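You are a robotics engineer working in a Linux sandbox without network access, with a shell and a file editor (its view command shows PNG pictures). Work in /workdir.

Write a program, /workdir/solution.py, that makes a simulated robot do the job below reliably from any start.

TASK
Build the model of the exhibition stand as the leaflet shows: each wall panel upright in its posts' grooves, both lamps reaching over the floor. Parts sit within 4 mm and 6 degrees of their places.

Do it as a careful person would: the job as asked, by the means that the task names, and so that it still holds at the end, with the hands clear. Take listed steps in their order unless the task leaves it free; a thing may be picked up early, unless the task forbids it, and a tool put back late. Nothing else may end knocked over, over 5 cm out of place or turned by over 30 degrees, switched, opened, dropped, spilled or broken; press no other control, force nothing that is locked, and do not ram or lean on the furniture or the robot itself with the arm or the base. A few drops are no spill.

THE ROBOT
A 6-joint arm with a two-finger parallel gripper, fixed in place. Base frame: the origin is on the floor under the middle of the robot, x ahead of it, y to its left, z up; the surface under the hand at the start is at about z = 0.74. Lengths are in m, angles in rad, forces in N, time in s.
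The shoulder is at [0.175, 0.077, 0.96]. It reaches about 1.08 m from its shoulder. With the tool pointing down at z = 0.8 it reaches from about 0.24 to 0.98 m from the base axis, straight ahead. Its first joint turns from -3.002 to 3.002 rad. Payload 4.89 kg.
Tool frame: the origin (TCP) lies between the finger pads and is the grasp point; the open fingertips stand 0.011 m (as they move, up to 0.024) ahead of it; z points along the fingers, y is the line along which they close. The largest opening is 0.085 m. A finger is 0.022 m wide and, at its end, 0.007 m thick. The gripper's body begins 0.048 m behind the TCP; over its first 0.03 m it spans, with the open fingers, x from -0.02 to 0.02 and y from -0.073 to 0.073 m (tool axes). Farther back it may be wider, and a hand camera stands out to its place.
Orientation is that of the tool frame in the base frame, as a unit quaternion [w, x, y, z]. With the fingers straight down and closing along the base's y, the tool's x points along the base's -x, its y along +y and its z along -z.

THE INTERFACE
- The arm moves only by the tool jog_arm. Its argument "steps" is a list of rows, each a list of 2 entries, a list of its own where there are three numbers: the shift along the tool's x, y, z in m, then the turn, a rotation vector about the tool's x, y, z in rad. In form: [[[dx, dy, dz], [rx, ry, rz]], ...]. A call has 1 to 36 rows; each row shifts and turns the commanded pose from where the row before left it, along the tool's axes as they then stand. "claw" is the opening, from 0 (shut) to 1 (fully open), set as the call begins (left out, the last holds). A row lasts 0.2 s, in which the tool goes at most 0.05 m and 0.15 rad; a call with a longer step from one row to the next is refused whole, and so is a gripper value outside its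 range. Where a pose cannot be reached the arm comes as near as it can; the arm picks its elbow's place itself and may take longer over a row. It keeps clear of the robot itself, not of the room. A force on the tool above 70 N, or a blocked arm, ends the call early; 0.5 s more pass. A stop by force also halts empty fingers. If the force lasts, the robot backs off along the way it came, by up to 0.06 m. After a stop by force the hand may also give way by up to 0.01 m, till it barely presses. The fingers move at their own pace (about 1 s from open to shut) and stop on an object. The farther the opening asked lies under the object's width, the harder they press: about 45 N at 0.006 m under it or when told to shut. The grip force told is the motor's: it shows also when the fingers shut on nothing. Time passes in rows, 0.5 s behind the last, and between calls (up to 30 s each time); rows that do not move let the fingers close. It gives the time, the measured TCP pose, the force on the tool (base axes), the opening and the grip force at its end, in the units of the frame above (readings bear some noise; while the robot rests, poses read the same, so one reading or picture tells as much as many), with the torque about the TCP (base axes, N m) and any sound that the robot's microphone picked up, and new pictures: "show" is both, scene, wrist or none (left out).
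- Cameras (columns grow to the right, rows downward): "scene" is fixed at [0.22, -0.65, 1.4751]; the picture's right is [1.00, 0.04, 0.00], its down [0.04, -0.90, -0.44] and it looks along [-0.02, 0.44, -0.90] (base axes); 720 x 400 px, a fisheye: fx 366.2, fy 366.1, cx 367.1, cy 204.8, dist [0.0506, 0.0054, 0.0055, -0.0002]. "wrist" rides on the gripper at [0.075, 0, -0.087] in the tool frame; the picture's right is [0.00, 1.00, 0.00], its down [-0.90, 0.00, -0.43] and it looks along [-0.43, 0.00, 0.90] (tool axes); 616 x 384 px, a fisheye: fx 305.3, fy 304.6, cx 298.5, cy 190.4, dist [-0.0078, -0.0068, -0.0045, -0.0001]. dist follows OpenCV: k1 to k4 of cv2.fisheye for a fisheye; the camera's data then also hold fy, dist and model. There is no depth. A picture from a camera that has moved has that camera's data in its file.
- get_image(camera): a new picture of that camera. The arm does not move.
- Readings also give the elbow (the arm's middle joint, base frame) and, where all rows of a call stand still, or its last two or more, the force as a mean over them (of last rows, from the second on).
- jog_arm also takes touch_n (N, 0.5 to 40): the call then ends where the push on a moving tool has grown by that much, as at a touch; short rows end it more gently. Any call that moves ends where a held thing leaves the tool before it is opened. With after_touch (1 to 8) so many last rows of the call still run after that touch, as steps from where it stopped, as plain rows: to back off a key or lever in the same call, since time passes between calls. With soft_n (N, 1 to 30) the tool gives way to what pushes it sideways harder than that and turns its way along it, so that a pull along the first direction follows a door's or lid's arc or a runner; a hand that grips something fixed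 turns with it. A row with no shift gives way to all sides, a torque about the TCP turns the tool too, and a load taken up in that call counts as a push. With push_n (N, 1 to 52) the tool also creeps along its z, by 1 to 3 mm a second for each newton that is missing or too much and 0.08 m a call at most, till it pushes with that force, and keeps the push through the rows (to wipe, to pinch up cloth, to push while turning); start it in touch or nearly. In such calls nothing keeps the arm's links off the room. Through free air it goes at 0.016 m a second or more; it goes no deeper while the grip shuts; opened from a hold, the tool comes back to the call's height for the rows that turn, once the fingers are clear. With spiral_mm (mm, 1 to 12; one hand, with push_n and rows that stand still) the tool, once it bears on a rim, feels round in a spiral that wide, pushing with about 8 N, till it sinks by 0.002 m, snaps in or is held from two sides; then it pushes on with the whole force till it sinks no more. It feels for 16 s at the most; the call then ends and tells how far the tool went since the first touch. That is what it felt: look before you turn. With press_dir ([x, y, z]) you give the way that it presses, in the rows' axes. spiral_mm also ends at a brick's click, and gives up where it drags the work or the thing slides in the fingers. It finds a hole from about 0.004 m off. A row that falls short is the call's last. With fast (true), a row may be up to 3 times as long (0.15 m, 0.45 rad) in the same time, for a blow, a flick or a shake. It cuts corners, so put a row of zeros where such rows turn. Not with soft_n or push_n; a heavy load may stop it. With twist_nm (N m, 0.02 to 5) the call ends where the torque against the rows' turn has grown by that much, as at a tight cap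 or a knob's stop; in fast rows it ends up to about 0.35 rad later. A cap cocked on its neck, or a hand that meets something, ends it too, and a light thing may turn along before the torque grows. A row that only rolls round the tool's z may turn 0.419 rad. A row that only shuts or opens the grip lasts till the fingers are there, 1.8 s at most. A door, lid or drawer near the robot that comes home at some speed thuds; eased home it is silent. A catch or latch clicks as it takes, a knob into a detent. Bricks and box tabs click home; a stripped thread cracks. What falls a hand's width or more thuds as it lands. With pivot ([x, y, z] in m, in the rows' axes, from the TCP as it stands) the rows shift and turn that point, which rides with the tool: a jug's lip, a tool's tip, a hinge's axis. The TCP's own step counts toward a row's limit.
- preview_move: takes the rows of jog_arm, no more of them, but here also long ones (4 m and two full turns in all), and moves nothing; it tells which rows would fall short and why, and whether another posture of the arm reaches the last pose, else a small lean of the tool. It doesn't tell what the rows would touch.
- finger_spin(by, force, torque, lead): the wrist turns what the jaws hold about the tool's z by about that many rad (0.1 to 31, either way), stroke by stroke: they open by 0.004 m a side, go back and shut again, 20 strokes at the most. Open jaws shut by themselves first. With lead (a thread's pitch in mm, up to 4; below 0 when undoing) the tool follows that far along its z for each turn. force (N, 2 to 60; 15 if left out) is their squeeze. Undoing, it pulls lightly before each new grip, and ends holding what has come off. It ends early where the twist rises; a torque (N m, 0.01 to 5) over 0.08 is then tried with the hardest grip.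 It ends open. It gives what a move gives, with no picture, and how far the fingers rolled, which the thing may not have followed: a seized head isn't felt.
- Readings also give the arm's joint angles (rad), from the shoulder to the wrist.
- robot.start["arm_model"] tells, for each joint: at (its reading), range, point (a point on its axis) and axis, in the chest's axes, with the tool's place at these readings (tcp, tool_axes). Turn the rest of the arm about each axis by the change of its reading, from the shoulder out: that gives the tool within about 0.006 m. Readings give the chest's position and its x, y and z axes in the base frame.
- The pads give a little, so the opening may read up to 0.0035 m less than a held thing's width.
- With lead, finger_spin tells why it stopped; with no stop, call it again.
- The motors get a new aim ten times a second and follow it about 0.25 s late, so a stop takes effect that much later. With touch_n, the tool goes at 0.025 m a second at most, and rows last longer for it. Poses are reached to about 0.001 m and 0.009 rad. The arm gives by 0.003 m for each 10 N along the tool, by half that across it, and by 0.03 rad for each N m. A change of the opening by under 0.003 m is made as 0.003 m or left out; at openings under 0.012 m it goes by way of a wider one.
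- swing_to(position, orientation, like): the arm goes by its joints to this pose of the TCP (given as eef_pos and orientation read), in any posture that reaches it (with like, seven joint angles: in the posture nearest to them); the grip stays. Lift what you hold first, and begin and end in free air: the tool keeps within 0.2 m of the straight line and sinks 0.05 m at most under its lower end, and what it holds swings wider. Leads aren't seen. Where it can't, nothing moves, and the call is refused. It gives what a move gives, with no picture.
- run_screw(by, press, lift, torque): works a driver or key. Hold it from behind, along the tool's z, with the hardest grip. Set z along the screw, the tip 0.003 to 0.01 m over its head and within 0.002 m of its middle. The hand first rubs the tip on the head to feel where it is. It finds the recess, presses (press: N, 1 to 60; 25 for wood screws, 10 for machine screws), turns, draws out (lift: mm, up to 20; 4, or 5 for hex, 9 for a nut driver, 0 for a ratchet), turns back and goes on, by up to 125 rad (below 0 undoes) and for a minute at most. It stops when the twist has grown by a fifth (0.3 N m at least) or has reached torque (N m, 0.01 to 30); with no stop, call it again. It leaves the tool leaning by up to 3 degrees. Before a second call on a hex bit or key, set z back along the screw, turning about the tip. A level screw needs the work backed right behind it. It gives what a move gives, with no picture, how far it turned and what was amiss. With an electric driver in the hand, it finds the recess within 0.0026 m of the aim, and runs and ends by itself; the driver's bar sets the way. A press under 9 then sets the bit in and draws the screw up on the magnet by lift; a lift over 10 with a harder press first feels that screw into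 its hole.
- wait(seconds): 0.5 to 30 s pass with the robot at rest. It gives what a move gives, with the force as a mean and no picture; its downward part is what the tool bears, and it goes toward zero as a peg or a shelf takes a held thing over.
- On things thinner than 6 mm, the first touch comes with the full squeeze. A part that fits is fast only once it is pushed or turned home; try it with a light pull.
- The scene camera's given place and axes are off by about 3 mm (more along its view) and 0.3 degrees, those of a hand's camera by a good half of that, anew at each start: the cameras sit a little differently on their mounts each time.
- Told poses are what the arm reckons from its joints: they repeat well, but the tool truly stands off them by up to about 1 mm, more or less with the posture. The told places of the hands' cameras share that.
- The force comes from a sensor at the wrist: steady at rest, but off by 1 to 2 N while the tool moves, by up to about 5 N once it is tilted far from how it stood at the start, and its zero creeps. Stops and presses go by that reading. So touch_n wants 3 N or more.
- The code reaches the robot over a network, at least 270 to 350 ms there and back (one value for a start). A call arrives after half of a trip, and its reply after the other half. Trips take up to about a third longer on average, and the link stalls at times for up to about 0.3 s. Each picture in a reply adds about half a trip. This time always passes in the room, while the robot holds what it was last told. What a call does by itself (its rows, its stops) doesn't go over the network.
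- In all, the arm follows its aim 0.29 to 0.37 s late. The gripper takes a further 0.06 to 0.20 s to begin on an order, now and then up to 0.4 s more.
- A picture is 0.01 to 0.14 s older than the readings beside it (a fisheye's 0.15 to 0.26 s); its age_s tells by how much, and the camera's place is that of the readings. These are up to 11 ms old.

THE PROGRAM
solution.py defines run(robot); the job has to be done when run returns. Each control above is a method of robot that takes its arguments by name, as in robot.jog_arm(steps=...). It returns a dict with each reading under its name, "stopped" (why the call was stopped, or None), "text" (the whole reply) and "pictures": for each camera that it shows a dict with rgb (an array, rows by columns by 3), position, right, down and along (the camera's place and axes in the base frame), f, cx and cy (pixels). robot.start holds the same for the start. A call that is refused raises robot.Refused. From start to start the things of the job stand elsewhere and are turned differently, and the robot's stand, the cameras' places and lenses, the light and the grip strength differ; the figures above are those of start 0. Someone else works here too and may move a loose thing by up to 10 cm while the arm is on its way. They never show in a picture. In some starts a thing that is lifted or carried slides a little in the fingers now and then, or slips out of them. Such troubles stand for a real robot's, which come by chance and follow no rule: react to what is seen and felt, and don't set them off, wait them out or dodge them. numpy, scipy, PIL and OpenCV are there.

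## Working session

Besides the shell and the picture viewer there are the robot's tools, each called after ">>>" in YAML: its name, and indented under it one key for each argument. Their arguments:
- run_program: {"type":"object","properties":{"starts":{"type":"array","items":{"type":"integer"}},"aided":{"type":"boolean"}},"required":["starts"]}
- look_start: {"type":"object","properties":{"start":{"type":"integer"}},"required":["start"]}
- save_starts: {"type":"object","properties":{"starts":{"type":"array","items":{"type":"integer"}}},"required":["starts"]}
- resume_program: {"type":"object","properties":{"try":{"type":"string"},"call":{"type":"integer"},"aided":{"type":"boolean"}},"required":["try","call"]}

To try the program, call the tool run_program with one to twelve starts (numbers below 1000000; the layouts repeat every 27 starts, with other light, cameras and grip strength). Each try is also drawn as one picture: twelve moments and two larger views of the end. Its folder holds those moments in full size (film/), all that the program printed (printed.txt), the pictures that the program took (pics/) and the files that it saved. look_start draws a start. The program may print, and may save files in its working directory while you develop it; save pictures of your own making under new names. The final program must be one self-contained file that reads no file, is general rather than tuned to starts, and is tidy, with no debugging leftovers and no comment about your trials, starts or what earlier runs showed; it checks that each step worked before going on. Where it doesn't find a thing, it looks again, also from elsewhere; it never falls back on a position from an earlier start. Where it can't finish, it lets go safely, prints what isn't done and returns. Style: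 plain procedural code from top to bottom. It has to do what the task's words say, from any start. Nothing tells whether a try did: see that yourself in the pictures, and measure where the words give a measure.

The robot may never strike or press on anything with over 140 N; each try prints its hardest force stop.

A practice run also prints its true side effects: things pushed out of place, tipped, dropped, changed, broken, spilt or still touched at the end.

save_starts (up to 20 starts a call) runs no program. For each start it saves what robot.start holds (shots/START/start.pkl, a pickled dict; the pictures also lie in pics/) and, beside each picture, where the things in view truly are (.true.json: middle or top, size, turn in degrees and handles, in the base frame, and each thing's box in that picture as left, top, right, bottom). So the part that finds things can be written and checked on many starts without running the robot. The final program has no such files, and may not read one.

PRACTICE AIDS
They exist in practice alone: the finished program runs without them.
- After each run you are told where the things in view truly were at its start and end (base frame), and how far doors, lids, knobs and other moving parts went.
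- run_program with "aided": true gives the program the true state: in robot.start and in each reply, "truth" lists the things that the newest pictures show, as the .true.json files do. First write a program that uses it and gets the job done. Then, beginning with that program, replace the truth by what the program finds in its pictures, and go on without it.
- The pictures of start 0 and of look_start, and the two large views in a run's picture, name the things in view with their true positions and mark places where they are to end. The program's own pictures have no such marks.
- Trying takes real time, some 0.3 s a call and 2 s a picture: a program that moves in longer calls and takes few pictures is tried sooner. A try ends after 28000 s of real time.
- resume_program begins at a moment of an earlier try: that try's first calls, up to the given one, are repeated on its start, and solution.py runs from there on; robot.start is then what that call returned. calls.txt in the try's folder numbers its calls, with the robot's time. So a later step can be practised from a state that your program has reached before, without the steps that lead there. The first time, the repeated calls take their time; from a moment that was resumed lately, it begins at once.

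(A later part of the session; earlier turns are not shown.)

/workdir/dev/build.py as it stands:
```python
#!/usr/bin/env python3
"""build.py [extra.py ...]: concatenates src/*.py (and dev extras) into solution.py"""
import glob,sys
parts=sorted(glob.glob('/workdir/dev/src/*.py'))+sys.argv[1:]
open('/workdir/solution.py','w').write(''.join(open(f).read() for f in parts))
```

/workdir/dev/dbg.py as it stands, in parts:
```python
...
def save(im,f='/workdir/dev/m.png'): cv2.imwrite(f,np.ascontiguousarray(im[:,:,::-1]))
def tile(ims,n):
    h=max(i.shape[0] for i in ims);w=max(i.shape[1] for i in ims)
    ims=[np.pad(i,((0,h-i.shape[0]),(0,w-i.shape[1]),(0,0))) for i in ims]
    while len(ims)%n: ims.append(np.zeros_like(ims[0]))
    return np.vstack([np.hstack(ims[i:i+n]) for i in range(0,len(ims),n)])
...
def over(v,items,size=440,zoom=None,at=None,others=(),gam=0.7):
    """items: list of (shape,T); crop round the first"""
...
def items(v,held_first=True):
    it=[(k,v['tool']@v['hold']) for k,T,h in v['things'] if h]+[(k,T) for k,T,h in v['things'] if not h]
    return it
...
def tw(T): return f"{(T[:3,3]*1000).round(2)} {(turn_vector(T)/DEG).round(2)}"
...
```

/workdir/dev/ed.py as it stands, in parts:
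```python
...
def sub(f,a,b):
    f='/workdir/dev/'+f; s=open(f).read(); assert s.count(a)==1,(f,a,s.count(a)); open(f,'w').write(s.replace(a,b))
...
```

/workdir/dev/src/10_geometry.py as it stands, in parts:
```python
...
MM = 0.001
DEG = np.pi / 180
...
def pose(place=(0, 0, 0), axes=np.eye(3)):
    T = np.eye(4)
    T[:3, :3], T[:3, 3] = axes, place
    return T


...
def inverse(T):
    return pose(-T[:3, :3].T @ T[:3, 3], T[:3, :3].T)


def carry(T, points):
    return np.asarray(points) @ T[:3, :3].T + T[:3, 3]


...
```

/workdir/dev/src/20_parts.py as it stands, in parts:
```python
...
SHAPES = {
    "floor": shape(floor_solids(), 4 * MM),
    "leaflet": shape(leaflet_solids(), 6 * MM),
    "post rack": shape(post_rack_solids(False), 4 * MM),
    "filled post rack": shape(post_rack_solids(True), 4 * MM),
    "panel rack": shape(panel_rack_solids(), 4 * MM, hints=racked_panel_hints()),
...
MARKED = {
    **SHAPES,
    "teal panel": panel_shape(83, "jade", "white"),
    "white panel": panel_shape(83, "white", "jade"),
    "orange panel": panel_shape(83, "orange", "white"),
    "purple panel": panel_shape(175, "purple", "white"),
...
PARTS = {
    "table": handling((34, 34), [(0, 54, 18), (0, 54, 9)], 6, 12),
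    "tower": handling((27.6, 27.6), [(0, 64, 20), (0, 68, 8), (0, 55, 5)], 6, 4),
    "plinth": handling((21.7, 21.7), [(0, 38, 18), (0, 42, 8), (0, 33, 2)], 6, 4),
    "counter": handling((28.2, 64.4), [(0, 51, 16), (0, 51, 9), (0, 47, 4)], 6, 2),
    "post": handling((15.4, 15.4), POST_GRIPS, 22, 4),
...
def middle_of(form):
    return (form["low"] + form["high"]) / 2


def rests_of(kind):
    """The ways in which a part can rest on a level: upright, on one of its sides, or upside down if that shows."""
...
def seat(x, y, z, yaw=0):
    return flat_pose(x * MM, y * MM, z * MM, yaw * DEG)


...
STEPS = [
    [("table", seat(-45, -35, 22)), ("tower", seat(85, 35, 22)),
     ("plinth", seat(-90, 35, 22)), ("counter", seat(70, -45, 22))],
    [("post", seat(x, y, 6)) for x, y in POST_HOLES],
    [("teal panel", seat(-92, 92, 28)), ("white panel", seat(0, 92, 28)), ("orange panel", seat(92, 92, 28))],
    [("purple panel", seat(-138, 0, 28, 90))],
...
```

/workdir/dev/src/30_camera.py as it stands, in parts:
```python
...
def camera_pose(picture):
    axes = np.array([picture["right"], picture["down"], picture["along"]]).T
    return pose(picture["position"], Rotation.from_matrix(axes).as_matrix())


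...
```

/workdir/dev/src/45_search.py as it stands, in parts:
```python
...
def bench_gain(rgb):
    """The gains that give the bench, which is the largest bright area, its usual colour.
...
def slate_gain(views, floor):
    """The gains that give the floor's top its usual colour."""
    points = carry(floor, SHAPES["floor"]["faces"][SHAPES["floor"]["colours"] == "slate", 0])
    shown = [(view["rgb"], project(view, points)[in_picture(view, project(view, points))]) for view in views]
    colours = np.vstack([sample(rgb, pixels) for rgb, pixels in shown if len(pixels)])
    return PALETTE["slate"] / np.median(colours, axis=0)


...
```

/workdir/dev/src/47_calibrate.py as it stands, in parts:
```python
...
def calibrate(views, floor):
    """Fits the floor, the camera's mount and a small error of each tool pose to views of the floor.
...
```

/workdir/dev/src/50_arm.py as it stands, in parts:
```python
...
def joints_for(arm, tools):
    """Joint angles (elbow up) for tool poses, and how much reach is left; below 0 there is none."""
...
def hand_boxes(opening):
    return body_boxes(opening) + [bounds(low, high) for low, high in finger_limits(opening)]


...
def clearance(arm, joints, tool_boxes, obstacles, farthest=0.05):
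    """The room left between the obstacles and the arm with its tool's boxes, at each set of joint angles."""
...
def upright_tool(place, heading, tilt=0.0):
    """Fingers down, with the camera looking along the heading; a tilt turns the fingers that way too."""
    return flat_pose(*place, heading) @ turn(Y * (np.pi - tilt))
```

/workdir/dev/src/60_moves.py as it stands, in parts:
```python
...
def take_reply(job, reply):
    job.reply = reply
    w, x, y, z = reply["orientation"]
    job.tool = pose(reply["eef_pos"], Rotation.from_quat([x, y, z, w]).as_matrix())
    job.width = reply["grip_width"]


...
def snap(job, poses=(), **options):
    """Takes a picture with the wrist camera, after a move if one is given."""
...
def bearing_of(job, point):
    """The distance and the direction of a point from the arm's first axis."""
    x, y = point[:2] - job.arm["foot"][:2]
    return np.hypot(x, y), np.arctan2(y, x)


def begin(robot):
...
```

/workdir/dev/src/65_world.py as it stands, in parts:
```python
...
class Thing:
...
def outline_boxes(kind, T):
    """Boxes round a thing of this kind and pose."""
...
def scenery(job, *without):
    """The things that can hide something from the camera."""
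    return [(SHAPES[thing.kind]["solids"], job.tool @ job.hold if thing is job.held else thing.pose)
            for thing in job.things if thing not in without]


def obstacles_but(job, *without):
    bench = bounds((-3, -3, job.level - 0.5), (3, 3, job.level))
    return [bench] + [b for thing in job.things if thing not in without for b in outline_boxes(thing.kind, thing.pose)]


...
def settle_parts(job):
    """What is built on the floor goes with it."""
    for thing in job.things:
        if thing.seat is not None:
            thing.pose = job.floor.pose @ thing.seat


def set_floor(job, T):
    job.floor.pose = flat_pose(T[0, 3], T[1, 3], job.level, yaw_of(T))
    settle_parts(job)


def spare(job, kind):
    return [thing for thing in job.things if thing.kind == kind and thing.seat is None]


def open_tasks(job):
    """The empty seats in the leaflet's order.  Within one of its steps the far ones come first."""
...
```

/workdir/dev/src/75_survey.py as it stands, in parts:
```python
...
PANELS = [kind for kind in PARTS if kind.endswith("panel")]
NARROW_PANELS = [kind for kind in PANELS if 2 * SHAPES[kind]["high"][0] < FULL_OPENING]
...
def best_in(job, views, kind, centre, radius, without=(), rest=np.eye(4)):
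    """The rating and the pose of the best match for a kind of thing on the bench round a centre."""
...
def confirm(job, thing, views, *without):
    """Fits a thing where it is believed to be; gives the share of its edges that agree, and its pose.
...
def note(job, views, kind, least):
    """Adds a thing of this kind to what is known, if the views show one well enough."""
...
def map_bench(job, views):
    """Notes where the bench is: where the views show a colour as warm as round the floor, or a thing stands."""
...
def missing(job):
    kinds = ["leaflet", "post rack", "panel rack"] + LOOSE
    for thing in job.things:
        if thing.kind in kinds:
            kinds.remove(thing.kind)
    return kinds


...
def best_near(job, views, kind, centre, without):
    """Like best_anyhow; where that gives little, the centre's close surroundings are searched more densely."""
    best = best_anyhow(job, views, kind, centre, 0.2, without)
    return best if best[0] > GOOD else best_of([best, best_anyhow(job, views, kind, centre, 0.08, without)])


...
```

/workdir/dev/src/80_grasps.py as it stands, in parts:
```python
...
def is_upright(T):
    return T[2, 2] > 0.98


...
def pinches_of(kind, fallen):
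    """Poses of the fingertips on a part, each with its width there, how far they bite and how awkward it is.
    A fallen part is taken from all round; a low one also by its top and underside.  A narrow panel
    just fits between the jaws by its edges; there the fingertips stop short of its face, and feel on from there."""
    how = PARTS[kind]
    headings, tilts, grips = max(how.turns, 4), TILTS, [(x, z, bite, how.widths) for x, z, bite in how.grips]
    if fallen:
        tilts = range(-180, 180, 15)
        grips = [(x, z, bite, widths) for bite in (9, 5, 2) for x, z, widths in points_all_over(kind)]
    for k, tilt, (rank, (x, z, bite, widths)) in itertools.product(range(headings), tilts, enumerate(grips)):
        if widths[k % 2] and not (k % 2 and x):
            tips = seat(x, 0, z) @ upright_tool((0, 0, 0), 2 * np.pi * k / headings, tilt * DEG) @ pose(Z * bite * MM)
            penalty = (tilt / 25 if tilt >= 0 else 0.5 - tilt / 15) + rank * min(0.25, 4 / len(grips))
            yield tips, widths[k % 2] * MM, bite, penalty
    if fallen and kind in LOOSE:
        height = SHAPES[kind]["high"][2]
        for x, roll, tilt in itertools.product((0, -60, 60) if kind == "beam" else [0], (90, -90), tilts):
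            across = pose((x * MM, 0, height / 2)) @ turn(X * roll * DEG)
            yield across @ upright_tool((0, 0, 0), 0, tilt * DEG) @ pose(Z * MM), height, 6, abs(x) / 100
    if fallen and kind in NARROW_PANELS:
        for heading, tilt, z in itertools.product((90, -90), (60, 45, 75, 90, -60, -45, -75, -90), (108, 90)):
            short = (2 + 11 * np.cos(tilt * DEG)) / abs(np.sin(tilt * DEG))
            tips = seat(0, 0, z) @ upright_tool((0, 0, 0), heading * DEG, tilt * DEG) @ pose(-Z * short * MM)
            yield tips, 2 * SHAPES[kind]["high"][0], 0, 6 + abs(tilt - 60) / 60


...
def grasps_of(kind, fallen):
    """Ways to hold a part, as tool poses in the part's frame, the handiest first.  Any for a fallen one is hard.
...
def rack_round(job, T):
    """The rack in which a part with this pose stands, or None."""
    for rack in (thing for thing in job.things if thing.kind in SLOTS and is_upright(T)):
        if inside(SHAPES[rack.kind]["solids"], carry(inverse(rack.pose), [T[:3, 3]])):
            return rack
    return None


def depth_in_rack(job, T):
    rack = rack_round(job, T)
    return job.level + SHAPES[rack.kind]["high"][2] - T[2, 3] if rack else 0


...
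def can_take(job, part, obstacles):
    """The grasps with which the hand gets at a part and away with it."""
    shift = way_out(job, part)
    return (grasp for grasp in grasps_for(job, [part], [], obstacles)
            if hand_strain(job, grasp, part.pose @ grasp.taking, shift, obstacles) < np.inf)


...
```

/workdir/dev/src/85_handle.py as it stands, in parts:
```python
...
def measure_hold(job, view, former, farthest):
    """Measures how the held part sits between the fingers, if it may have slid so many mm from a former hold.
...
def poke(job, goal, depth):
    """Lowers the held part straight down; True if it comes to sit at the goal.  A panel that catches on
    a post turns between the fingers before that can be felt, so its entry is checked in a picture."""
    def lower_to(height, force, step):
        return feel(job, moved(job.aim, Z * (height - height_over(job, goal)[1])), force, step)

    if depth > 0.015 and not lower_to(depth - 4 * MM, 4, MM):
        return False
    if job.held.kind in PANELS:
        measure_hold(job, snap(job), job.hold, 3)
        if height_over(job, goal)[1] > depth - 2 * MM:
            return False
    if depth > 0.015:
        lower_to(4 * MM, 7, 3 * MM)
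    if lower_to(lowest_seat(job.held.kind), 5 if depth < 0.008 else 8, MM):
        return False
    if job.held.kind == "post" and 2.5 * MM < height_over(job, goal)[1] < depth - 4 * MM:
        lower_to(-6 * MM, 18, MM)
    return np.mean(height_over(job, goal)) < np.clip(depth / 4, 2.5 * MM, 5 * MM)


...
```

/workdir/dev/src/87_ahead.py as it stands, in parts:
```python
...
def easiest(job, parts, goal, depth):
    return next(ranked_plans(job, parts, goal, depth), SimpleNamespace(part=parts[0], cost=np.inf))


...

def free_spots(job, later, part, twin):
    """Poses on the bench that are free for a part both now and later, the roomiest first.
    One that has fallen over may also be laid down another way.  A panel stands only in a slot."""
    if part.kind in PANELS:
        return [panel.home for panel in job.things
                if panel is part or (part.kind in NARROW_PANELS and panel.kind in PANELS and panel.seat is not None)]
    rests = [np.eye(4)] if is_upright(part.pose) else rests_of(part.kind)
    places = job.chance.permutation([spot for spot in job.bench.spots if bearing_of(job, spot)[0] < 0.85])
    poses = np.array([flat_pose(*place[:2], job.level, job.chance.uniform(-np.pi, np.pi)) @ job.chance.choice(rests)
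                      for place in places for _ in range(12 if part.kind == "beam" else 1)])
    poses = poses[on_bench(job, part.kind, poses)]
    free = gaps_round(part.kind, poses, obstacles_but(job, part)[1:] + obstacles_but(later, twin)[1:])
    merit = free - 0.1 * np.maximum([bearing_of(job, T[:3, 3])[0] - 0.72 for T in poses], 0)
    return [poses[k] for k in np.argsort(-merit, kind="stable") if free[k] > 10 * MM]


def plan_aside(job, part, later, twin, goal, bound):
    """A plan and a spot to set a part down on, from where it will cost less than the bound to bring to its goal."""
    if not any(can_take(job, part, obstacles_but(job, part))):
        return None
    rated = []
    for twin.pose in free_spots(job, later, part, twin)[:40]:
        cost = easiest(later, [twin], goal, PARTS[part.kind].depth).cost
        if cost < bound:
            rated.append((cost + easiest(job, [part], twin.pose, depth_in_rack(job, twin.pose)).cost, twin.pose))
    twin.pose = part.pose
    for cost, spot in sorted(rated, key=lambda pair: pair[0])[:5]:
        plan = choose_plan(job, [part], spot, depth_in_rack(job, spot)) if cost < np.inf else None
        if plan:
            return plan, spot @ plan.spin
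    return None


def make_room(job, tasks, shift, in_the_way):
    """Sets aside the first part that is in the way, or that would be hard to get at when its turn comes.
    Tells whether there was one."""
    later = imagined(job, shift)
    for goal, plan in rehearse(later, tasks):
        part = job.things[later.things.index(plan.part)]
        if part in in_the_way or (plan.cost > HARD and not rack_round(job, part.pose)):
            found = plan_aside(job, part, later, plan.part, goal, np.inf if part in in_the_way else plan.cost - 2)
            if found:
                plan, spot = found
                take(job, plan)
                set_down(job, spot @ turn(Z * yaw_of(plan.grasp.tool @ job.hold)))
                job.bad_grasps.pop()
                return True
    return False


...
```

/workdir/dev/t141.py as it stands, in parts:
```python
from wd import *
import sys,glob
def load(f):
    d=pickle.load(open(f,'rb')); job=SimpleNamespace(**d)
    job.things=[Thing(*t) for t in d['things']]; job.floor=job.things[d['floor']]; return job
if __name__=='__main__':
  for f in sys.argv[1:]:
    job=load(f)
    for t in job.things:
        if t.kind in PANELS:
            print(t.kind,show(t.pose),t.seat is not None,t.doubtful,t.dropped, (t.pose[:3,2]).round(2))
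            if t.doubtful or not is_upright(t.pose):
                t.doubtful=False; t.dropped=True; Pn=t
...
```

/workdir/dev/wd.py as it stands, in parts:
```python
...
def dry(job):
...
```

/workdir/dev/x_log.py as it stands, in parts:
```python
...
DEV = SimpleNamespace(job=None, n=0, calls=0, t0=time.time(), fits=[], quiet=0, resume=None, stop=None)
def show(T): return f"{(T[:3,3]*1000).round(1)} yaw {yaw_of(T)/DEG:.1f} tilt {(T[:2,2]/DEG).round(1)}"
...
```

```bash
cd /workdir/dev; cat > t142.py <<'EOF'
from wd import *
import json,os,sys,glob
S=int(sys.argv[1]); RUN=f'050_start{S}'
st=pickle.load(open(f'/workdir/shots/{S}/start.pkl','rb'))
job=begin(SimpleNamespace(start=st)); told=job.mount.copy()
N=[int(os.path.basename(f)[:3]) for f in sorted(glob.glob(f'/workdir/runs/{RUN}/pics/*_wrist.json'))]
def view(n,opening=0.085):
    c=json.load(open(f'/workdir/runs/{RUN}/pics/{n:03d}_wrist.json'))
    rgb=cv2.imread(f'/workdir/runs/{RUN}/pics/{n:03d}_wrist.png')[:,:,::-1].copy()
    tool=camera_pose(c)@inverse(told)
    return dict(rgb=rgb,eye=tool@job.mount,tool=tool,opening=opening,gain=job.gain,focal=np.array([c['f'],c['fy']]),centre=np.array([c['cx'],c['cy']]),lens=np.r_[c['dist'][::-1],1.0])
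print(N[:22],[round(view(n)['tool'][2,3],2) for n in N[:22]])
first=next(k for k,n in enumerate(N) if k and abs(view(n)['tool'][2,3]-1.15)<0.005)
v=view(N[first-1]); v['gain']=bench_gain(v['rgb'])
r,T=best_in(job,[v],'floor',carry(v['eye'],Z*0.55),0.6); print(r,show(T))
job.floor=Thing('floor',T); job.things.append(job.floor)
V=[view(n) for n in N[first:first+8]]
job.gain=slate_gain(V,job.floor.pose)
for v in V: v['gain']=job.gain
r,T=best_in(job,V,'floor',job.floor.pose[:3,3],0.15,[job.floor]); set_floor(job,T)
fl,cor=calibrate(V+[view(n) for n in N[first+8:first+15]],job.floor.pose)
job.mount,job.level=job.mount@cor,fl[2,3]; set_floor(job,fl)
for kind in missing(job): note(job,V,kind,0.33)
map_bench(job,V)
print(missing(job))
for kind,place in STEPS[0]+STEPS[1]:
    if spare(job,kind): spare(job,kind)[0].seat=place
    else: job.things.append(Thing(kind,np.eye(4),place))
lost={450:'teal panel',451:'white panel'}[S]
for kind,place in STEPS[2]:
    if kind!=lost: spare(job,kind)[0].seat=place
settle_parts(job)
Pn=spare(job,lost)[0]
V=[view(n) for n in N[-3:]]
a,T=confirm(job,job.floor,V,*[t for t in job.things if t.seat is not None or t is job.floor]); print('floor',a,tw(inverse(job.floor.pose)@T))
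r,T=best_near(job,V,lost,carry(Pn.pose,middle_of(SHAPES[lost])),[Pn]); print(r,show(T),carry(T,middle_of(SHAPES[lost])))
Pn.pose,Pn.doubtful,Pn.dropped=T,True,True
job.tool=job.aim=V[-1]['tool']; job.width=0.085
d={k:v for k,v in vars(job).items() if k not in ('robot','reply','grasp')}
d['things']=[(t.kind,t.pose,t.seat,t.doubtful,t.home,t.dropped) for t in job.things]; d['floor']=0
pickle.dump(d,open(f'/workdir/dev/cache/r{S}_0300.pkl','wb'))
ims=[over(v,[(MARKED[lost],T)],others=scenery(job,Pn)) for v in V]
cv2.imwrite(f'/workdir/dev/m{S}.png',np.array(tile(ims,3))[:,:,::-1]) if False else save(tile(ims,3))
os.system(f'cp /workdir/dev/m.png /workdir/dev/m{S}.png')
EOF
export OMP_NUM_THREADS=1; (python3 t142.py 450 > o1.txt 2>&1; python3 t141.py cache/r450_0300.pkl >> o1.txt 2>&1) & (sleep 3; python3 t142.py 451 > o2.txt 2>&1; python3 t141.py cache/r451_0300.pkl >> o2.txt 2>&1) ; wait; cat o1.txt o2.txt
```

```text
[0, 2, 3, 5, 6, 8, 9, 11, 12, 14, 15, 17, 18, 20, 21, 23, 26, 29, 39, 48, 55, 58] [np.float64(1.07), np.float64(1.2), np.float64(1.15), np.float64(1.15), np.float64(1.15), np.float64(1.09), np.float64(1.09), np.float64(1.09), np.float64(1.09), np.float64(1.09), np.float64(0.97), np.float64(0.97), np.float64(0.97), np.float64(0.97), np.float64(0.97), np.float64(0.97), np.float64(0.97), np.float64(0.83), np.float64(0.83), np.float64(0.83), np.float64(0.85), np.float64(0.85)]
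0.7794932220879985 [508.41 611.97 739.73] yaw -43.66 tilt [ 0.06 -0.02]
[]
floor 0.6637554585152838 [ 0.11  0.06 -0.13] [-0.13  0.11  0.01]
0.3803159508894466 [347.31 824.83 764.2 ] yaw -45.06 tilt [22.19 24.23] [0.3706 0.8502 0.8134]
purple panel [367.94 891.68 744.18] yaw 134.80 tilt [-1.46 -0.81] False False False [-0.03 -0.01  1.  ]
teal panel [347.31 824.83 764.2 ] yaw -45.06 tilt [22.19 24.23] False True True [0.39 0.42 0.82]
orange panel [638.95 617.19 767.63] yaw -43.56 tilt [0. 0.] True False False [0. 0. 1.]
white panel [572.28 680.59 767.63] yaw -43.56 tilt [0. 0.] True False False [0. 0. 1.]
takeable []
TROUBLE there is no way to bring the teal panel to its place left 5 1s
[0, 2, 3, 5, 6, 8, 9, 11, 12, 14, 15, 17, 18, 20, 21, 23, 26, 27, 29, 30, 32, 33] [np.float64(1.09), np.float64(1.2), np.float64(1.15), np.float64(1.15), np.float64(1.15), np.float64(1.09), np.float64(1.09), np.float64(1.09), np.float64(1.09), np.float64(1.09), np.float64(0.97), np.float64(0.97), np.float64(0.97), np.float64(0.97), np.float64(0.97), np.float64(0.97), np.float64(0.97), np.float64(1.15), np.float64(1.15), np.float64(1.15), np.float64(1.09), np.float64(1.09)]
0.8050400332331685 [554.06 535.75 742.23] yaw -44.83 tilt [-0.04 -0.02]
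['leaflet']
floor 0.6765834932821497 [-0.6   0.14  0.34] [-0.04 -0.14 -0.01]
0.7238260443540956 [276.05 654.1  762.62] yaw 148.44 tilt [29.99 48.82] [0.3075 0.7052 0.7627]
white panel [276.05 654.1  762.62] yaw 148.44 tilt [29.99 48.82] False True True [0.52 0.85 0.  ]
orange panel [684.26 538.84 767.5 ] yaw -44.87 tilt [0. 0.] True False False [0. 0. 1.]
teal panel [553.86 668.66 767.5 ] yaw -44.87 tilt [0. 0.] True False False [0. 0. 1.]
purple panel [334.12 785.42 741.53] yaw -45.13 tilt [-1.54 -1.42] False False False [-0.03 -0.02  1.  ]
takeable []
TROUBLE there is no way to bring the white panel to its place left 5 1s
```

```bash
cd /workdir/dev; cat > t143.py <<'EOF'
from t141 import *
for S in (451,450):
    job=load(f'cache/r{S}_0300.pkl'); Pn=[t for t in job.things if t.doubtful][0]
    rack=spare(job,'panel rack')[0]; print('in rack',tw(inverse(rack.pose)@Pn.pose),'bearing',bearing_of(job,Pn.pose[:3,3]),[ (t.kind,(inverse(rack.pose)@t.home)[:3,3].round(3)) for t in job.things if t.kind in PANELS])
    G=[g for g in grasps_of(Pn.kind,True) if g.width>0.01]; print(len(G))
    for g in G[::2]:
        tool=Pn.pose@g.tool
        if tool[2,2]>0.1: continue
        j,r=joints_for(job.arm,tool)
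        cl={t.kind:round(1e3*clearance(job.arm,j,hand_boxes(g.opening),outline_boxes(t.kind,t.pose))[0],1) for t in job.things if t is not Pn}
        print(tw(g.tool)[:24],g.tool[:3,2].round(2),g.tool[:3,0].round(1),'reach',r.round(3),{k:float(v) for k,v in cl.items() if v<6})
EOF
OMP_NUM_THREADS=1 python3 t143.py
```

```text
in rack [ 50.61 -42.39  22.11] [  14.08 -120.1  -120.29] bearing (np.float64(0.6888584105827412), np.float64(1.2517822634790994)) [('white panel', array([ 0.   , -0.09 ,  0.004])), ('orange panel', array([ 0.   , -0.03 ,  0.004])), ('teal panel', array([0.   , 0.03 , 0.004])), ('purple panel', array([0.   , 0.09 , 0.004]))]
64
[ -0.    18.14 126.14] [ [ 0.   -0.71 -0.71] [-0.   0.7 -0.7] reach [-1.] {'panel rack': -3.2, 'purple panel': -44.3}
[  0.    18.14 126.14] [ [-0.   -0.71 -0.71] [-0.  -0.7  0.7] reach [-1.] {'panel rack': -3.2, 'purple panel': -44.3}
[ -0.    18.14 126.14] [ [ 0.   -0.71 -0.71] [-0.   0.7 -0.7] reach [-1.] {'panel rack': -3.2, 'purple panel': -44.3}
[  0.    17.75 118.25] [ [-0.   -0.87 -0.5 ] [-0.  -0.5  0.9] reach [-1.] {'panel rack': 1.6, 'purple panel': -41.1}
[  0.    16.27 112.36] [ [-0.   -0.97 -0.26] [-0.  -0.3  1. ] reach [-1.] {'panel rack': 3.0, 'purple panel': -37.7}
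[  0.    13.83 108.  ] [ [-0. -1. -0.] [-0. -0.  1.] reach [-1.] {'panel rack': 3.0, 'purple panel': -11.8}
[  0.    18.14 126.14] [ [-0.   -0.71 -0.71] [-0.  -0.7  0.7] reach [-1.] {'panel rack': -3.2, 'purple panel': -44.3}
[  0.    17.75 118.25] [ [-0.   -0.87 -0.5 ] [-0.  -0.5  0.9] reach [-1.] {'panel rack': 1.6, 'purple panel': -41.1}
[  0.    16.27 112.36] [ [-0.   -0.97 -0.26] [-0.  -0.3  1. ] reach [-1.] {'panel rack': 3.0, 'purple panel': -37.7}
[  0.    13.83 108.  ] [ [-0. -1. -0.] [-0. -0.  1.] reach [-1.] {'panel rack': 3.0, 'purple panel': -11.8}
[ -0.    16.27 112.36] [ [ 0.   -0.97 -0.26] [-0.   0.3 -1. ] reach [0.057] {'panel rack': 3.0, 'purple panel': -37.7}
[ -0.    13.83 108.  ] [ [ 0. -1.  0.] [ 0. -0. -1.] reach [0.129] {'panel rack': 3.0, 'purple panel': -11.8}
[ -0.    16.27 112.36] [ [ 0.   -0.97 -0.26] [-0.   0.3 -1. ] reach [0.057] {'panel rack': 3.0, 'purple panel': -37.7}
[ -0.    13.83 108.  ] [ [ 0. -1.  0.] [ 0. -0. -1.] reach [0.129] {'panel rack': 3.0, 'purple panel': -11.8}
in rack [-33.37 -28.03  24.73] [  2.73 -53.53 171.14] bearing (np.float64(0.8734391078198441), np.float64(1.2356089524804699)) [('purple panel', array([-0.   , -0.09 ,  0.004])), ('teal panel', array([-0.   , -0.03 ,  0.004])), ('orange panel', array([0.   , 0.03 , 0.004])), ('white panel', array([0.   , 0.09 , 0.004]))]
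64
[ -0.   -17.75 100.25] [ [ 0.    0.87 -0.5 ] [-0.  -0.5 -0.9] reach [0.088] {'purple panel': -0.4}
[ -0.   -18.14 126.14] [ [ 0.    0.71 -0.71] [-0.  -0.7 -0.7] reach [0.019] {'purple panel': 1.1}
[ -0.    18.14 126.14] [ [ 0.   -0.71 -0.71] [-0.   0.7 -0.7] reach [-1.] {'panel rack': -0.1, 'purple panel': -6.4}
[ -0.   -17.75 100.25] [ [ 0.    0.87 -0.5 ] [-0.  -0.5 -0.9] reach [0.088] {'purple panel': -0.4}
[  0.    18.14 126.14] [ [-0.   -0.71 -0.71] [-0.  -0.7  0.7] reach [-1.] {'purple panel': -6.4}
[  0.   -18.14 126.14] [ [-0.    0.71 -0.71] [-0.   0.7  0.7] reach [0.019] {'purple panel': 1.1}
[ -0.   -18.14 126.14] [ [ 0.    0.71 -0.71] [-0.  -0.7 -0.7] reach [0.019] {'purple panel': 1.1}
[ -0.    18.14 126.14] [ [ 0.   -0.71 -0.71] [-0.   0.7 -0.7] reach [-1.] {'panel rack': -0.1, 'purple panel': -6.4}
[  0.    17.75 118.25] [ [-0.   -0.87 -0.5 ] [-0.  -0.5  0.9] reach [-1.] {}
[  0.   -17.75 118.25] [ [-0.    0.87 -0.5 ] [-0.   0.5  0.9] reach [0.077] {'purple panel': -4.2}
[  0.   -16.27 112.36] [ [-0.    0.97 -0.26] [-0.   0.3  1. ] reach [0.119] {'purple panel': -7.1}
[  0.   -13.83 108.  ] [ [-0.  1. -0.] [-0.  0.  1.] reach [0.138] {'purple panel': -8.5}
[  0.    18.14 126.14] [ [-0.   -0.71 -0.71] [-0.  -0.7  0.7] reach [-1.] {'purple panel': -6.4}
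[  0.   -18.14 126.14] [ [-0.    0.71 -0.71] [-0.   0.7  0.7] reach [0.019] {'purple panel': 1.1}
[  0.    17.75 118.25] [ [-0.   -0.87 -0.5 ] [-0.  -0.5  0.9] reach [-1.] {}
[  0.   -17.75 118.25] [ [-0.    0.87 -0.5 ] [-0.   0.5  0.9] reach [0.077] {'purple panel': -4.2}
[  0.   -16.27 112.36] [ [-0.    0.97 -0.26] [-0.   0.3  1. ] reach [0.119] {'purple panel': -7.1}
[  0.   -13.83 108.  ] [ [-0.  1. -0.] [-0.  0.  1.] reach [0.138] {'purple panel': -8.5}
[ -0.   -17.75 118.25] [ [ 0.    0.87 -0.5 ] [-0.  -0.5 -0.9] reach [0.077] {'purple panel': -4.2}
[ -0.   -16.27 112.36] [ [ 0.    0.97 -0.26] [-0.  -0.3 -1. ] reach [0.119] {'purple panel': -7.1}
[ -0.   -13.83 108.  ] [ [0. 1. 0.] [ 0.  0. -1.] reach [0.138] {'purple panel': -8.5}
[ -0.   -17.75 118.25] [ [ 0.    0.87 -0.5 ] [-0.  -0.5 -0.9] reach [0.077] {'purple panel': -4.2}
[ -0.   -16.27 112.36] [ [ 0.    0.97 -0.26] [-0.  -0.3 -1. ] reach [0.119] {'purple panel': -7.1}
[ -0.   -13.83 108.  ] [ [0. 1. 0.] [ 0.  0. -1.] reach [0.138] {'purple panel': -8.5}
```

View /workdir/dev/m451.png

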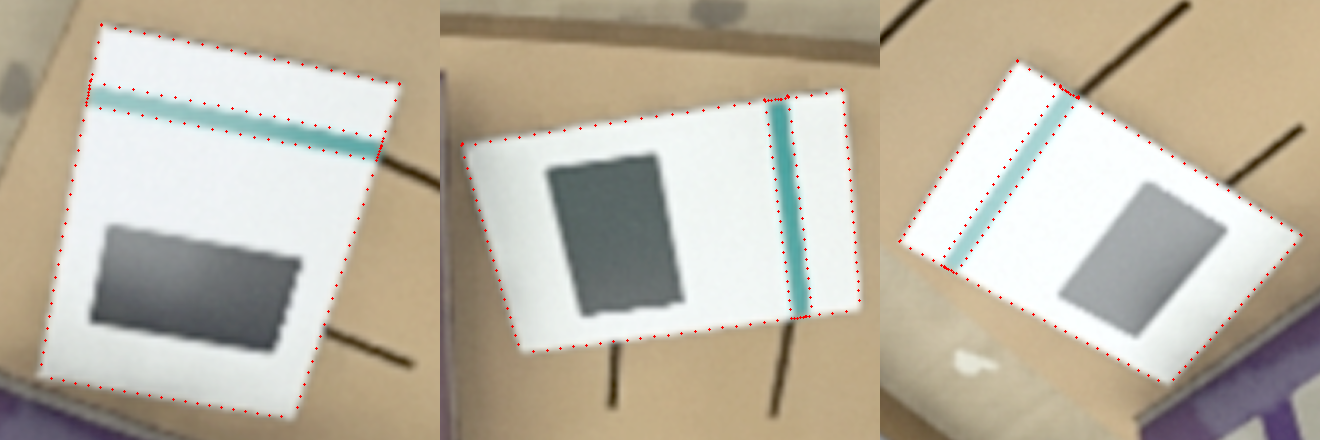

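```bash
cd /workdir/dev; cat > e_.py <<'EOF'
from ed import *
sub('src/80_grasps.py', '''        for heading, tilt, z in itertools.product((90, -90), (60, 45, 75, 90, -60, -45, -75, -90), (108, 90)):
            short = (2 + 11 * np.cos(tilt * DEG)) / abs(np.sin(tilt * DEG))
            tips = seat(0, 0, z) @ upright_tool((0, 0, 0), heading * DEG, tilt * DEG) @ pose(-Z * short * MM)
            yield tips, 2 * SHAPES[kind]["high"][0], 0, 6 + abs(tilt - 60) / 60
''', '''        for heading, tilt, z in itertools.product((90, -90), tilts, (108, 90, 75, 60, 45)):
            if 45 <= abs(tilt) <= 105:
                short = (2 + 11 * abs(np.cos(tilt * DEG))) / abs(np.sin(tilt * DEG))
                tips = seat(0, 0, z) @ upright_tool((0, 0, 0), heading * DEG, tilt * DEG) @ pose(-Z * short * MM)
                yield tips, 2 * SHAPES[kind]["high"][0], 0, 6 + abs(abs(tilt) - 70) / 30 + abs(z - 75) / 60
''')
sub('src/87_ahead.py', '''def free_spots(job, later, part, twin):
    """Poses on the bench that are free for a part both now and later, the roomiest first.
    One that has fallen over may also be laid down another way.  A panel stands only in a slot."""
    if part.kind in PANELS:
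''', '''def free_spots(job, later, part, twin, goal):
    """Poses on the bench that are free for a part both now and later, the roomiest first.
    One that has fallen over may also be laid down another way.  A panel gets to its seat only from a slot."""
    if part.kind in PANELS and not rack_round(job, goal):
''')
sub('src/87_ahead.py', '''    rests = [np.eye(4)] if is_upright(part.pose) else rests_of(part.kind)
''', '''    rests = rests_of(part.kind)[slice(1, 2) if part.kind in PANELS else slice(1 if is_upright(part.pose) else None)]
''')
sub('src/87_ahead.py', '''    for twin.pose in free_spots(job, later, part, twin)[:40]:
        cost = easiest(later, [twin], goal, PARTS[part.kind].depth).cost
''', '''    for twin.pose in free_spots(job, later, part, twin, goal)[:40]:
        cost = easiest(later, [twin], goal, depth_in_rack(job, goal) or PARTS[part.kind].depth).cost
''')
sub('src/87_ahead.py', '''plan.cost - 2)
            if found:
''', '''plan.cost - 2)
            if not found and part.kind in NARROW_PANELS and plan.cost == np.inf:
                found = plan_aside(job, part, later, plan.part, part.home, np.inf)
            if found:
''')
sub('src/87_ahead.py', '''    Tells whether there was one."""''', '''    Tells whether there was one.  A panel that cannot go straight to a slot is first laid where it then can."""''')
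sub('src/85_handle.py', '''    if job.held.kind in PANELS:
        measure_hold(job, snap(job), job.hold, 3)''', '''    if job.held.kind in PANELS and depth:
        measure_hold(job, snap(job), job.hold, 3)''')
EOF
python3 e_.py && python3 build.py && python3 lint.py; cat > t144.py <<'EOF'
from t141 import *
import wd
def sd(job,goal):
    g=job.plan.grasp; tool=goal@g.tool
    print('  set',job.held.kind,show(goal),'cost',round(job.plan.cost,1),'w',round(g.width*1e3),'tool z in part',g.tool[:3,2].round(2),'x',g.tool[:3,0].round(1),'at',g.tool[:3,3].round(3),'depth',depth_in_rack(job,goal))
    job.held.pose=goal; job.held=None
dbg.set_down=sd
job=load(sys.argv[1]); Pn=[t for t in job.things if t.doubtful][0]; Pn.doubtful=False
print(len(list(can_take(job,Pn,obstacles_but(job,Pn)))))
print(dry(job))
EOF
export OMP_NUM_THREADS=1; python3 t144.py cache/r450_0300.pkl > o1.txt 2>&1 & python3 t144.py cache/r451_0300.pkl > o2.txt 2>&1; wait; cat o1.txt o2.txt
```

```text
2204 lines
unused ['run'] dups []
36
  set teal panel [282.63 807.31 743.72] yaw -44.96 tilt [0.2 0.1] cost 11.5 w 83 tool z in part [ 0.    0.87 -0.5 ] x [-0.  -0.5 -0.9] at [-0.    -0.018  0.085] depth 0.01795377430142564
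lam3.6/0 left 0 4s
12
  set white panel [586.89 165.2  741.  ] yaw 98.96 tilt [56.6   8.92] cost 15.3 w 83 tool z in part [ 0. -1.  0.] x [ 0. -0. -1.] at [-0.     0.014  0.06 ] depth 0
  set white panel [291.32 741.1  744.5 ] yaw 135.07 tilt [ 0.06 -0.01] cost 12.9 w 83 tool z in part [ 0.   -0.87 -0.5 ] x [-0.   0.5 -0.9] at [-0.     0.018  0.085] depth 0.017041813308329434
lam3.5/-20 left 0 11s
```

```bash
cd /workdir/dev; sed -i "s/^map_bench(job,V)/for kind in missing(job): note(job,V+[view(n) for n in N[17:25]],kind,0.29)\nmap_bench(job,V)/" t142.py; (OMP_NUM_THREADS=1 python3 t142.py 451 > o2.txt 2>&1 &) ; cat > x_res3.py <<'EOF'
_run2=run
def run(robot):
    DEV.resume='/workdir/dev/cache/r451_0300.pkl' if robot.start['time_s']<900 else '/workdir/dev/cache/r450_0300.pkl'
    kind='white panel' if robot.start['time_s']<900 else 'teal panel'
    DEV.stop=lambda job: kind not in [k for k,_ in open_tasks(job)] and not any(t.doubtful for t in job.things) or DEV.calls>440
    _r=restore
    def r2(robot,f):
        job=_r(robot,f); take_reply(job,robot.start); job.aim=job.tool; return job
    globals()['restore']=r2
    _run2(robot)
EOF
python3 build.py x_log.py x_res3.py
```

```text
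(no output)
```

>>> resume_program:
  try: "050_start451"
  call: 243

```text
start 451: the program ran to its end; ended at 925 s after 72 calls; force stops 0; side effects: none; picture: runs/054_start451/film.png
truly, at the start (base frame, m): model floor middle [0.552, 0.539, 0.754], turned -45.0 degrees; grooved post middle [0.668, 0.343, 0.821], turned -45.0 degrees; grooved post middle [0.704, 0.308, 0.821], turned -45.0 degrees; grooved post middle [0.704, 0.378, 0.821], turned -45.0 degrees; grooved post middle [0.739, 0.343, 0.821], turned -45.0 degrees; grooved post middle [0.739, 0.414, 0.821], turned -45.0 degrees; grooved post middle [0.774, 0.378, 0.821], turned -45.0 degrees; white wall panel middle [0.206, 0.659, 0.804], turned -45.0 degrees; orange wall panel middle [0.249, 0.701, 0.804], turned -45.0 degrees; teal wall panel middle [0.291, 0.744, 0.804], turned -45.0 degrees; purple wall panel middle [0.331, 0.784, 0.804], turned -45.0 degrees; model counter middle [0.841, 0.293, 0.766], turned -75.0 degrees; model plinth middle [0.874, 0.347, 0.765], turned -31.0 degrees; model tower middle [0.906, 0.259, 0.778], turned 131.0 degrees; model table middle [0.634, 0.235, 0.769], turned -21.0 degrees; fascia beam middle [0.305, 0.45, 0.751], turned -52.0 degrees
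truly, at the end (base frame, m): model floor middle [0.552, 0.539, 0.754], turned -45.0 degrees; grooved post middle [0.65, 0.571, 0.823], turned 45.0 degrees; grooved post middle [0.585, 0.376, 0.823], turned 45.0 degrees; grooved post middle [0.585, 0.636, 0.823], turned -45.0 degrees; grooved post middle [0.39, 0.571, 0.823], turned -45.0 degrees; grooved post middle [0.52, 0.701, 0.823], turned -45.0 degrees; grooved post middle [0.715, 0.507, 0.823], turned -45.0 degrees; white wall panel middle [0.617, 0.604, 0.828], turned 135.0 degrees; orange wall panel middle [0.682, 0.539, 0.828], turned 135.0 degrees; teal wall panel middle [0.553, 0.669, 0.828], turned 135.0 degrees; purple wall panel middle [0.334, 0.787, 0.804], turned -45.0 degrees; model counter middle [0.57, 0.457, 0.788], turned 135.0 degrees; model plinth middle [0.513, 0.627, 0.787], turned -45.0 degrees; model tower middle [0.637, 0.503, 0.8], turned -135.0 degrees; model table middle [0.496, 0.546, 0.791], turned 25.0 degrees; fascia beam middle [0.305, 0.45, 0.751], turned -52.0 degrees
Trouble: the white panel slipped out of the fingers.
```

```bash
cd /workdir/runs/054_start451; cat log.txt | cut -c1-170; cat jogs.txt | cut -c1-150 | sed -n 1,50p
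```

```text
[300] ===== ['white panel'] held None doubt ['white panel'] 491 s
[306]   confirm white panel 3 0.78 [0.73 1.6  0.46] [0.11 0.09 0.04]
[306] ===== ['white panel'] held None doubt [] 500 s
[309]   plan white panel 14.7 [-0.   13.83 60.  ] [ 69.28  69.28 -69.28] 0.085
[311]   confirm white panel 1 0.9 [ 0.57 -0.96  0.47] [-0.08 -0.14 -0.23]
[317]   took 82.8 [-0.    3.26 -0.24] [0.23 0.   0.  ]
[317]   SET_DOWN white panel [586.9 165.2 741. ] yaw 99.0 tilt [56.6  8.9]
[320]    STOPPED stopped in row 7: the held thing left the tool; the commanded pose is now the measured one [0.5, -0.2, 0.4] 0.0228
[320]    SOUND heard: thud
[320]   TROUBLE in do_next the white panel slipped out of the fingers
[320] ===== ['white panel'] held white panel doubt [] 540 s
[320] ===== ['white panel'] held None doubt ['white panel'] 540 s
[326]   confirm white panel 3 0.17 [1.38 1.47 1.4 ] [ 1.47  1.14 -2.75]
[326]   best white panel 0.11 [582.6 101.1 741.7] yaw 98.7 tilt [-0. -0.]
[326] ===== ['white panel'] held None doubt [] 564 s
[329]   plan white panel 12.4 [ -0.   -17.75  85.25] [-90.73  90.73  52.38] 0.085
[331]   confirm white panel 1 0.94 [-0.86  2.79  0.1 ] [ 0.05 -0.11  0.09]
[337]   took 82.8 [-0.   -2.28  0.27] [-0.25  0.   -0.  ]
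[337]   SET_DOWN white panel [291.3 741.1 744.5] yaw -44.9 tilt [ 0.1 -0. ]
[342]   hold 0.79 [ 0.58  0.29 -0.04] [ 0.3  -0.22 -0.63]
[344]   steer 1 [-0.51  0.06  0.03] [ 0.19 -0.14 -0.09]
[346]   hold 0.8 [-0.17  0.06  0.18] [ 0.08 -0.25 -0.13]
[348]   POKE white panel True [-0.55  0.18  0.58] [ 0.72 -0.02 -0.02] [1.3, 2.0, 0.4]
[350]   confirm white panel 1 0.81 [-3.05  1.03  0.9 ] [ 0.97 -0.09  0.05]
[350] ===== ['white panel'] held None doubt [] 616 s
[353]   plan white panel 0.3 [  0.    -0.   106.07] [-180.    0.    0.] 0.021
[355]   confirm white panel 1 0.86 [-0.45  0.05 -1.41] [ 0.65 -0.1  -0.27]
[359]   took 2.8 [ 0.26 -0.    1.3 ] [-0.  -0.1  0. ]
[363]   hold 0.89 [-0.07  0.5   0.45] [ 0.11 -0.13  0.18]
[363]   floor True 0.92 [-0.49  0.4  -0.11] [-0.03 -0.01 -0.04]
[363]   seat [ 0.2  -0.37 -0.  ] [0. 0. 0.]
[365]   steer 1 [-0.19  0.41 -1.11] [-0.16  0.16  0.16]
[367]   hold 0.9 [ 0.32 -0.07 -0.4 ] [0.03 0.16 0.12]
[370]   POKE white panel True [ 0.76 -0.38  0.39] [-0.08 -0.1   0.04] [0.1, 0.1, 1.6]
[372]   floor True 0.74 [ 0.49 -0.36  0.22] [-0.02  0.02  0.05]
[372]   confirm white panel 1 0.9 [ 0.   -0.51 -0.46] [0.06 0.06 0.09]
[372] ===== ['purple panel'] held None doubt [] 667 s
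[372] END 667
302 14 {'show': 'wrist', 'claw': 1} [0.275, 0.6097, 0.986] [0.0, -0.2, 0.1] [0.04, 0.04, -0.01] 0.0852 
304 14 {'show': 'wrist', 'claw': 1} [0.3848, 0.6405, 0.9858] [0.1, -0.3, 0.9] [0.05, 0.03, -0.02] 0.0852 
306 23 {'show': 'wrist', 'claw': 1} [0.2073, 0.7005, 0.9863] [0.1, 0.0, 0.3] [0.04, 0.03, 0.0] 0.0852 
311 19 {'show': 'wrist', 'claw': 1.0} [0.308, 0.706, 0.8282] [-0.1, -0.1, 0.2] [0.04, 0.01, 0.01] 0.0852 
312 1 {} [0.3071, 0.7063, 0.8227] [0.1, 0.1, 1.0] [0.02, 0.01, 0.01] 0.0852 
313 12 {'touch_n': 5} [0.307, 0.7067, 0.777] [0.2, -0.5, 0.8] [0.08, 0.03, 0.02] 0.0852 
314 10 {'touch_n': 4} [0.3072, 0.7065, 0.7727] [0.1, -0.1, 0.9] [0.06, 0.02, 0.02] 0.0852 stopped in row 8: the force on the tool changed by as much a
315 1 {'claw': 0.8941176470588235} [0.3072, 0.7067, 0.7741] [0.6, -1.0, 3.9] [0.03, 0.12, 0.02] 0.0828 
316 1 {'claw': 0} [0.3072, 0.7067, 0.7741] [1.1, 0.5, 3.3] [-0.03, 0.01, 0.04] 0.0828 
317 3 {} [0.3071, 0.7062, 0.7927] [0.2, -0.2, -0.2] [0.05, 0.04, 0.0] 0.0828 
319 36 {} [0.5699, 0.3435, 1.0995] [0.7, 0.4, 0.2] [-0.06, 0.13, 0.0] 0.0828 
320 19 {} [0.6334, 0.2162, 1.0703] [0.5, -0.2, 0.4] [0.03, 0.09, 0.0] 0.0228 stopped in row 7: the held thing left the tool; the commande
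322 9 {'show': 'wrist', 'claw': 1} [0.4819, 0.1671, 1.022] [0.6, 0.3, 0.4] [-0.01, 0.1, 0.01] 0.0848 
324 14 {'show': 'wrist', 'claw': 1} [0.5766, 0.1053, 1.0225] [0.2, -0.2, 0.5] [0.01, 0.05, 0.0] 0.0848 
326 23 {'show': 'wrist', 'claw': 1} [0.5048, 0.2783, 1.0226] [0.2, -0.2, 0.6] [0.05, 0.04, 0.01] 0.0848 
331 22 {'show': 'wrist', 'claw': 1.0} [0.6877, 0.1809, 0.8034] [-1.3, -1.2, 1.5] [0.2, -0.28, -0.03] 0.0848 
332 1 {} [0.6846, 0.18, 0.7961] [-0.9, -0.9, 1.1] [0.16, -0.2, -0.01] 0.0848 
333 12 {'touch_n': 5} [0.6621, 0.1766, 0.7569] [-0.4, -1.6, 1.9] [0.24, -0.19, -0.05] 0.0848 
334 10 {'touch_n': 4} [0.6612, 0.1758, 0.755] [-0.3, -1.6, 2.4] [0.25, -0.2, -0.06] 0.0848 stopped in row 6: the force on the tool changed by as much 
335 1 {'claw': 0.8941176470588235} [0.6614, 0.1761, 0.7558] [-1.3, -1.3, 4.3] [0.2, -0.2, -0.01] 0.0828 
336 1 {'claw': 0} [0.6614, 0.1761, 0.7558] [-1.4, -1.4, 4.2] [0.19, -0.24, -0.02] 0.0828 
337 3 {} [0.6616, 0.176, 0.7749] [-0.6, -1.3, 0.7] [0.21, -0.14, -0.07] 0.0828 
339 36 {} [0.2655, 0.7427, 1.0711] [1.1, 1.9, -1.2] [-0.1, 0.01, -0.15] 0.0828 
340 6 {} [0.2656, 0.7436, 0.9078] [1.1, 1.3, -1.1] [-0.08, 0.03, -0.1] 0.0828 
341 11 {'touch_n': 5} [0.2658, 0.7435, 0.868] [1.2, 1.6, -0.7] [-0.13, 0.06, -0.11] 0.0828 
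342 4 {'show': 'wrist'} [0.2658, 0.7435, 0.8678] [0.8, 1.6, -0.8] [-0.12, 0.02, -0.15] 0.0828 
343 6 {'touch_n': 5} [0.2795, 0.7334, 0.8565] [0.6, 1.5, -1.2] [-0.09, -0.03, -0.17] 0.0828 
344 1 {} [0.2793, 0.7335, 0.8503] [1.5, 2.0, -1.0] [-0.13, 0.05, -0.12] 0.0828 
345 8 {'touch_n': 4} [0.2792, 0.7332, 0.8432] [0.8, 1.7, -1.4] [-0.09, -0.03, -0.15] 0.0828 
346 4 {'show': 'wrist'} [0.2792, 0.7332, 0.8433] [1.1, 1.7, -1.0] [-0.12, 0.03, -0.13] 0.0828 
347 4 {'touch_n': 7} [0.2791, 0.733, 0.834] [0.9, 1.4, -0.8] [-0.12, 0.03, -0.12] 0.0828 
348 25 {'touch_n': 8} [0.2788, 0.7327, 0.8306] [1.3, 2.0, 0.4] [-0.02, 0.05, -0.12] 0.0828 stopped in row 10: the force on the tool changed by as much
349 1 {'claw': 1.0} [0.2788, 0.7326, 0.8307] [1.0, 1.8, -0.6] [-0.13, 0.03, -0.14] 0.0852 
350 9 {'show': 'wrist'} [0.2483, 0.7024, 0.8548] [0.9, 1.9, -1.3] [-0.07, -0.03, -0.18] 0.0852 
355 32 {'show': 'wrist', 'claw': 0.24705882352941178} [0.2866, 0.7417, 0.9008] [-0.2, -0.1, 0.9] [0.04, -0.02, 0.01] 0.0216 
356 1 {} [0.2855, 0.7409, 0.8946] [0.2, 0.1, 0.4] [0.02, 0.05, 0.02] 0.0216 
357 12 {'touch_n': 5} [0.2868, 0.7419, 0.8489] [0.5, 0.2, 0.4] [0.0, 0.08, 0.02] 0.0216 
358 1 {'claw': 0} [0.2868, 0.742, 0.8487] [0.3, 0.4, 0.2] [0.02, -0.02, 0.04] 0.0028 
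359 4 {} [0.2866, 0.7419, 0.877] [0.6, 0.3, -0.1] [-0.02, 0.09, -0.01] 0.0028 
361 33 {} [0.6298, 0.6143, 1.0629] [-0.4, 0.3, 0.3] [-0.04, -0.03, -0.01] 0.0028 
362 10 {'touch_n': 5} [0.6296, 0.6137, 1.023] [-0.4, 0.3, 0.4] [-0.01, -0.05, 0.02] 0.0028 
363 4 {'show': 'wrist'} [0.6296, 0.6137, 1.0231] [0.0, 0.0, 0.6] [0.03, 0.01, 0.01] 0.0028 
364 5 {'touch_n': 5} [0.6181, 0.6028, 1.0126] [0.2, 0.1, 0.5] [0.04, 0.04, 0.0] 0.0028 
365 1 {} [0.6183, 0.6027, 1.0065] [0.0, 0.2, 0.5] [-0.01, 0.01, 0.01] 0.0028 
366 7 {'touch_n': 4} [0.6184, 0.6029, 1.0004] [0.1, 0.2, 0.5] [-0.01, 0.01, 0.02] 0.0028 
367 4 {'show': 'wrist'} [0.6184, 0.6029, 1.0004] [0.1, 0.4, 0.3] [-0.04, 0.01, 0.02] 0.0028 
368 36 {'touch_n': 7} [0.6183, 0.6034, 0.8925] [-0.3, 0.0, 0.7] [0.03, -0.03, 0.01] 0.0028 
369 6 {'touch_n': 7} [0.6187, 0.6036, 0.8742] [-0.1, -0.2, 0.5] [0.05, 0.0, 0.02] 0.0028 
370 22 {'touch_n': 8} [0.6189, 0.6035, 0.8726] [0.1, 0.1, 1.6] [0.04, 0.03, 0.0] 0.0028 stopped in row 8: the force on the tool changed by as much a
371 1 {'claw': 0.24705882352941178} [0.6188, 0.6036, 0.8727] [-0.2, -0.3, 0.9] [0.08, 0.0, 0.03] 0.0208 
```

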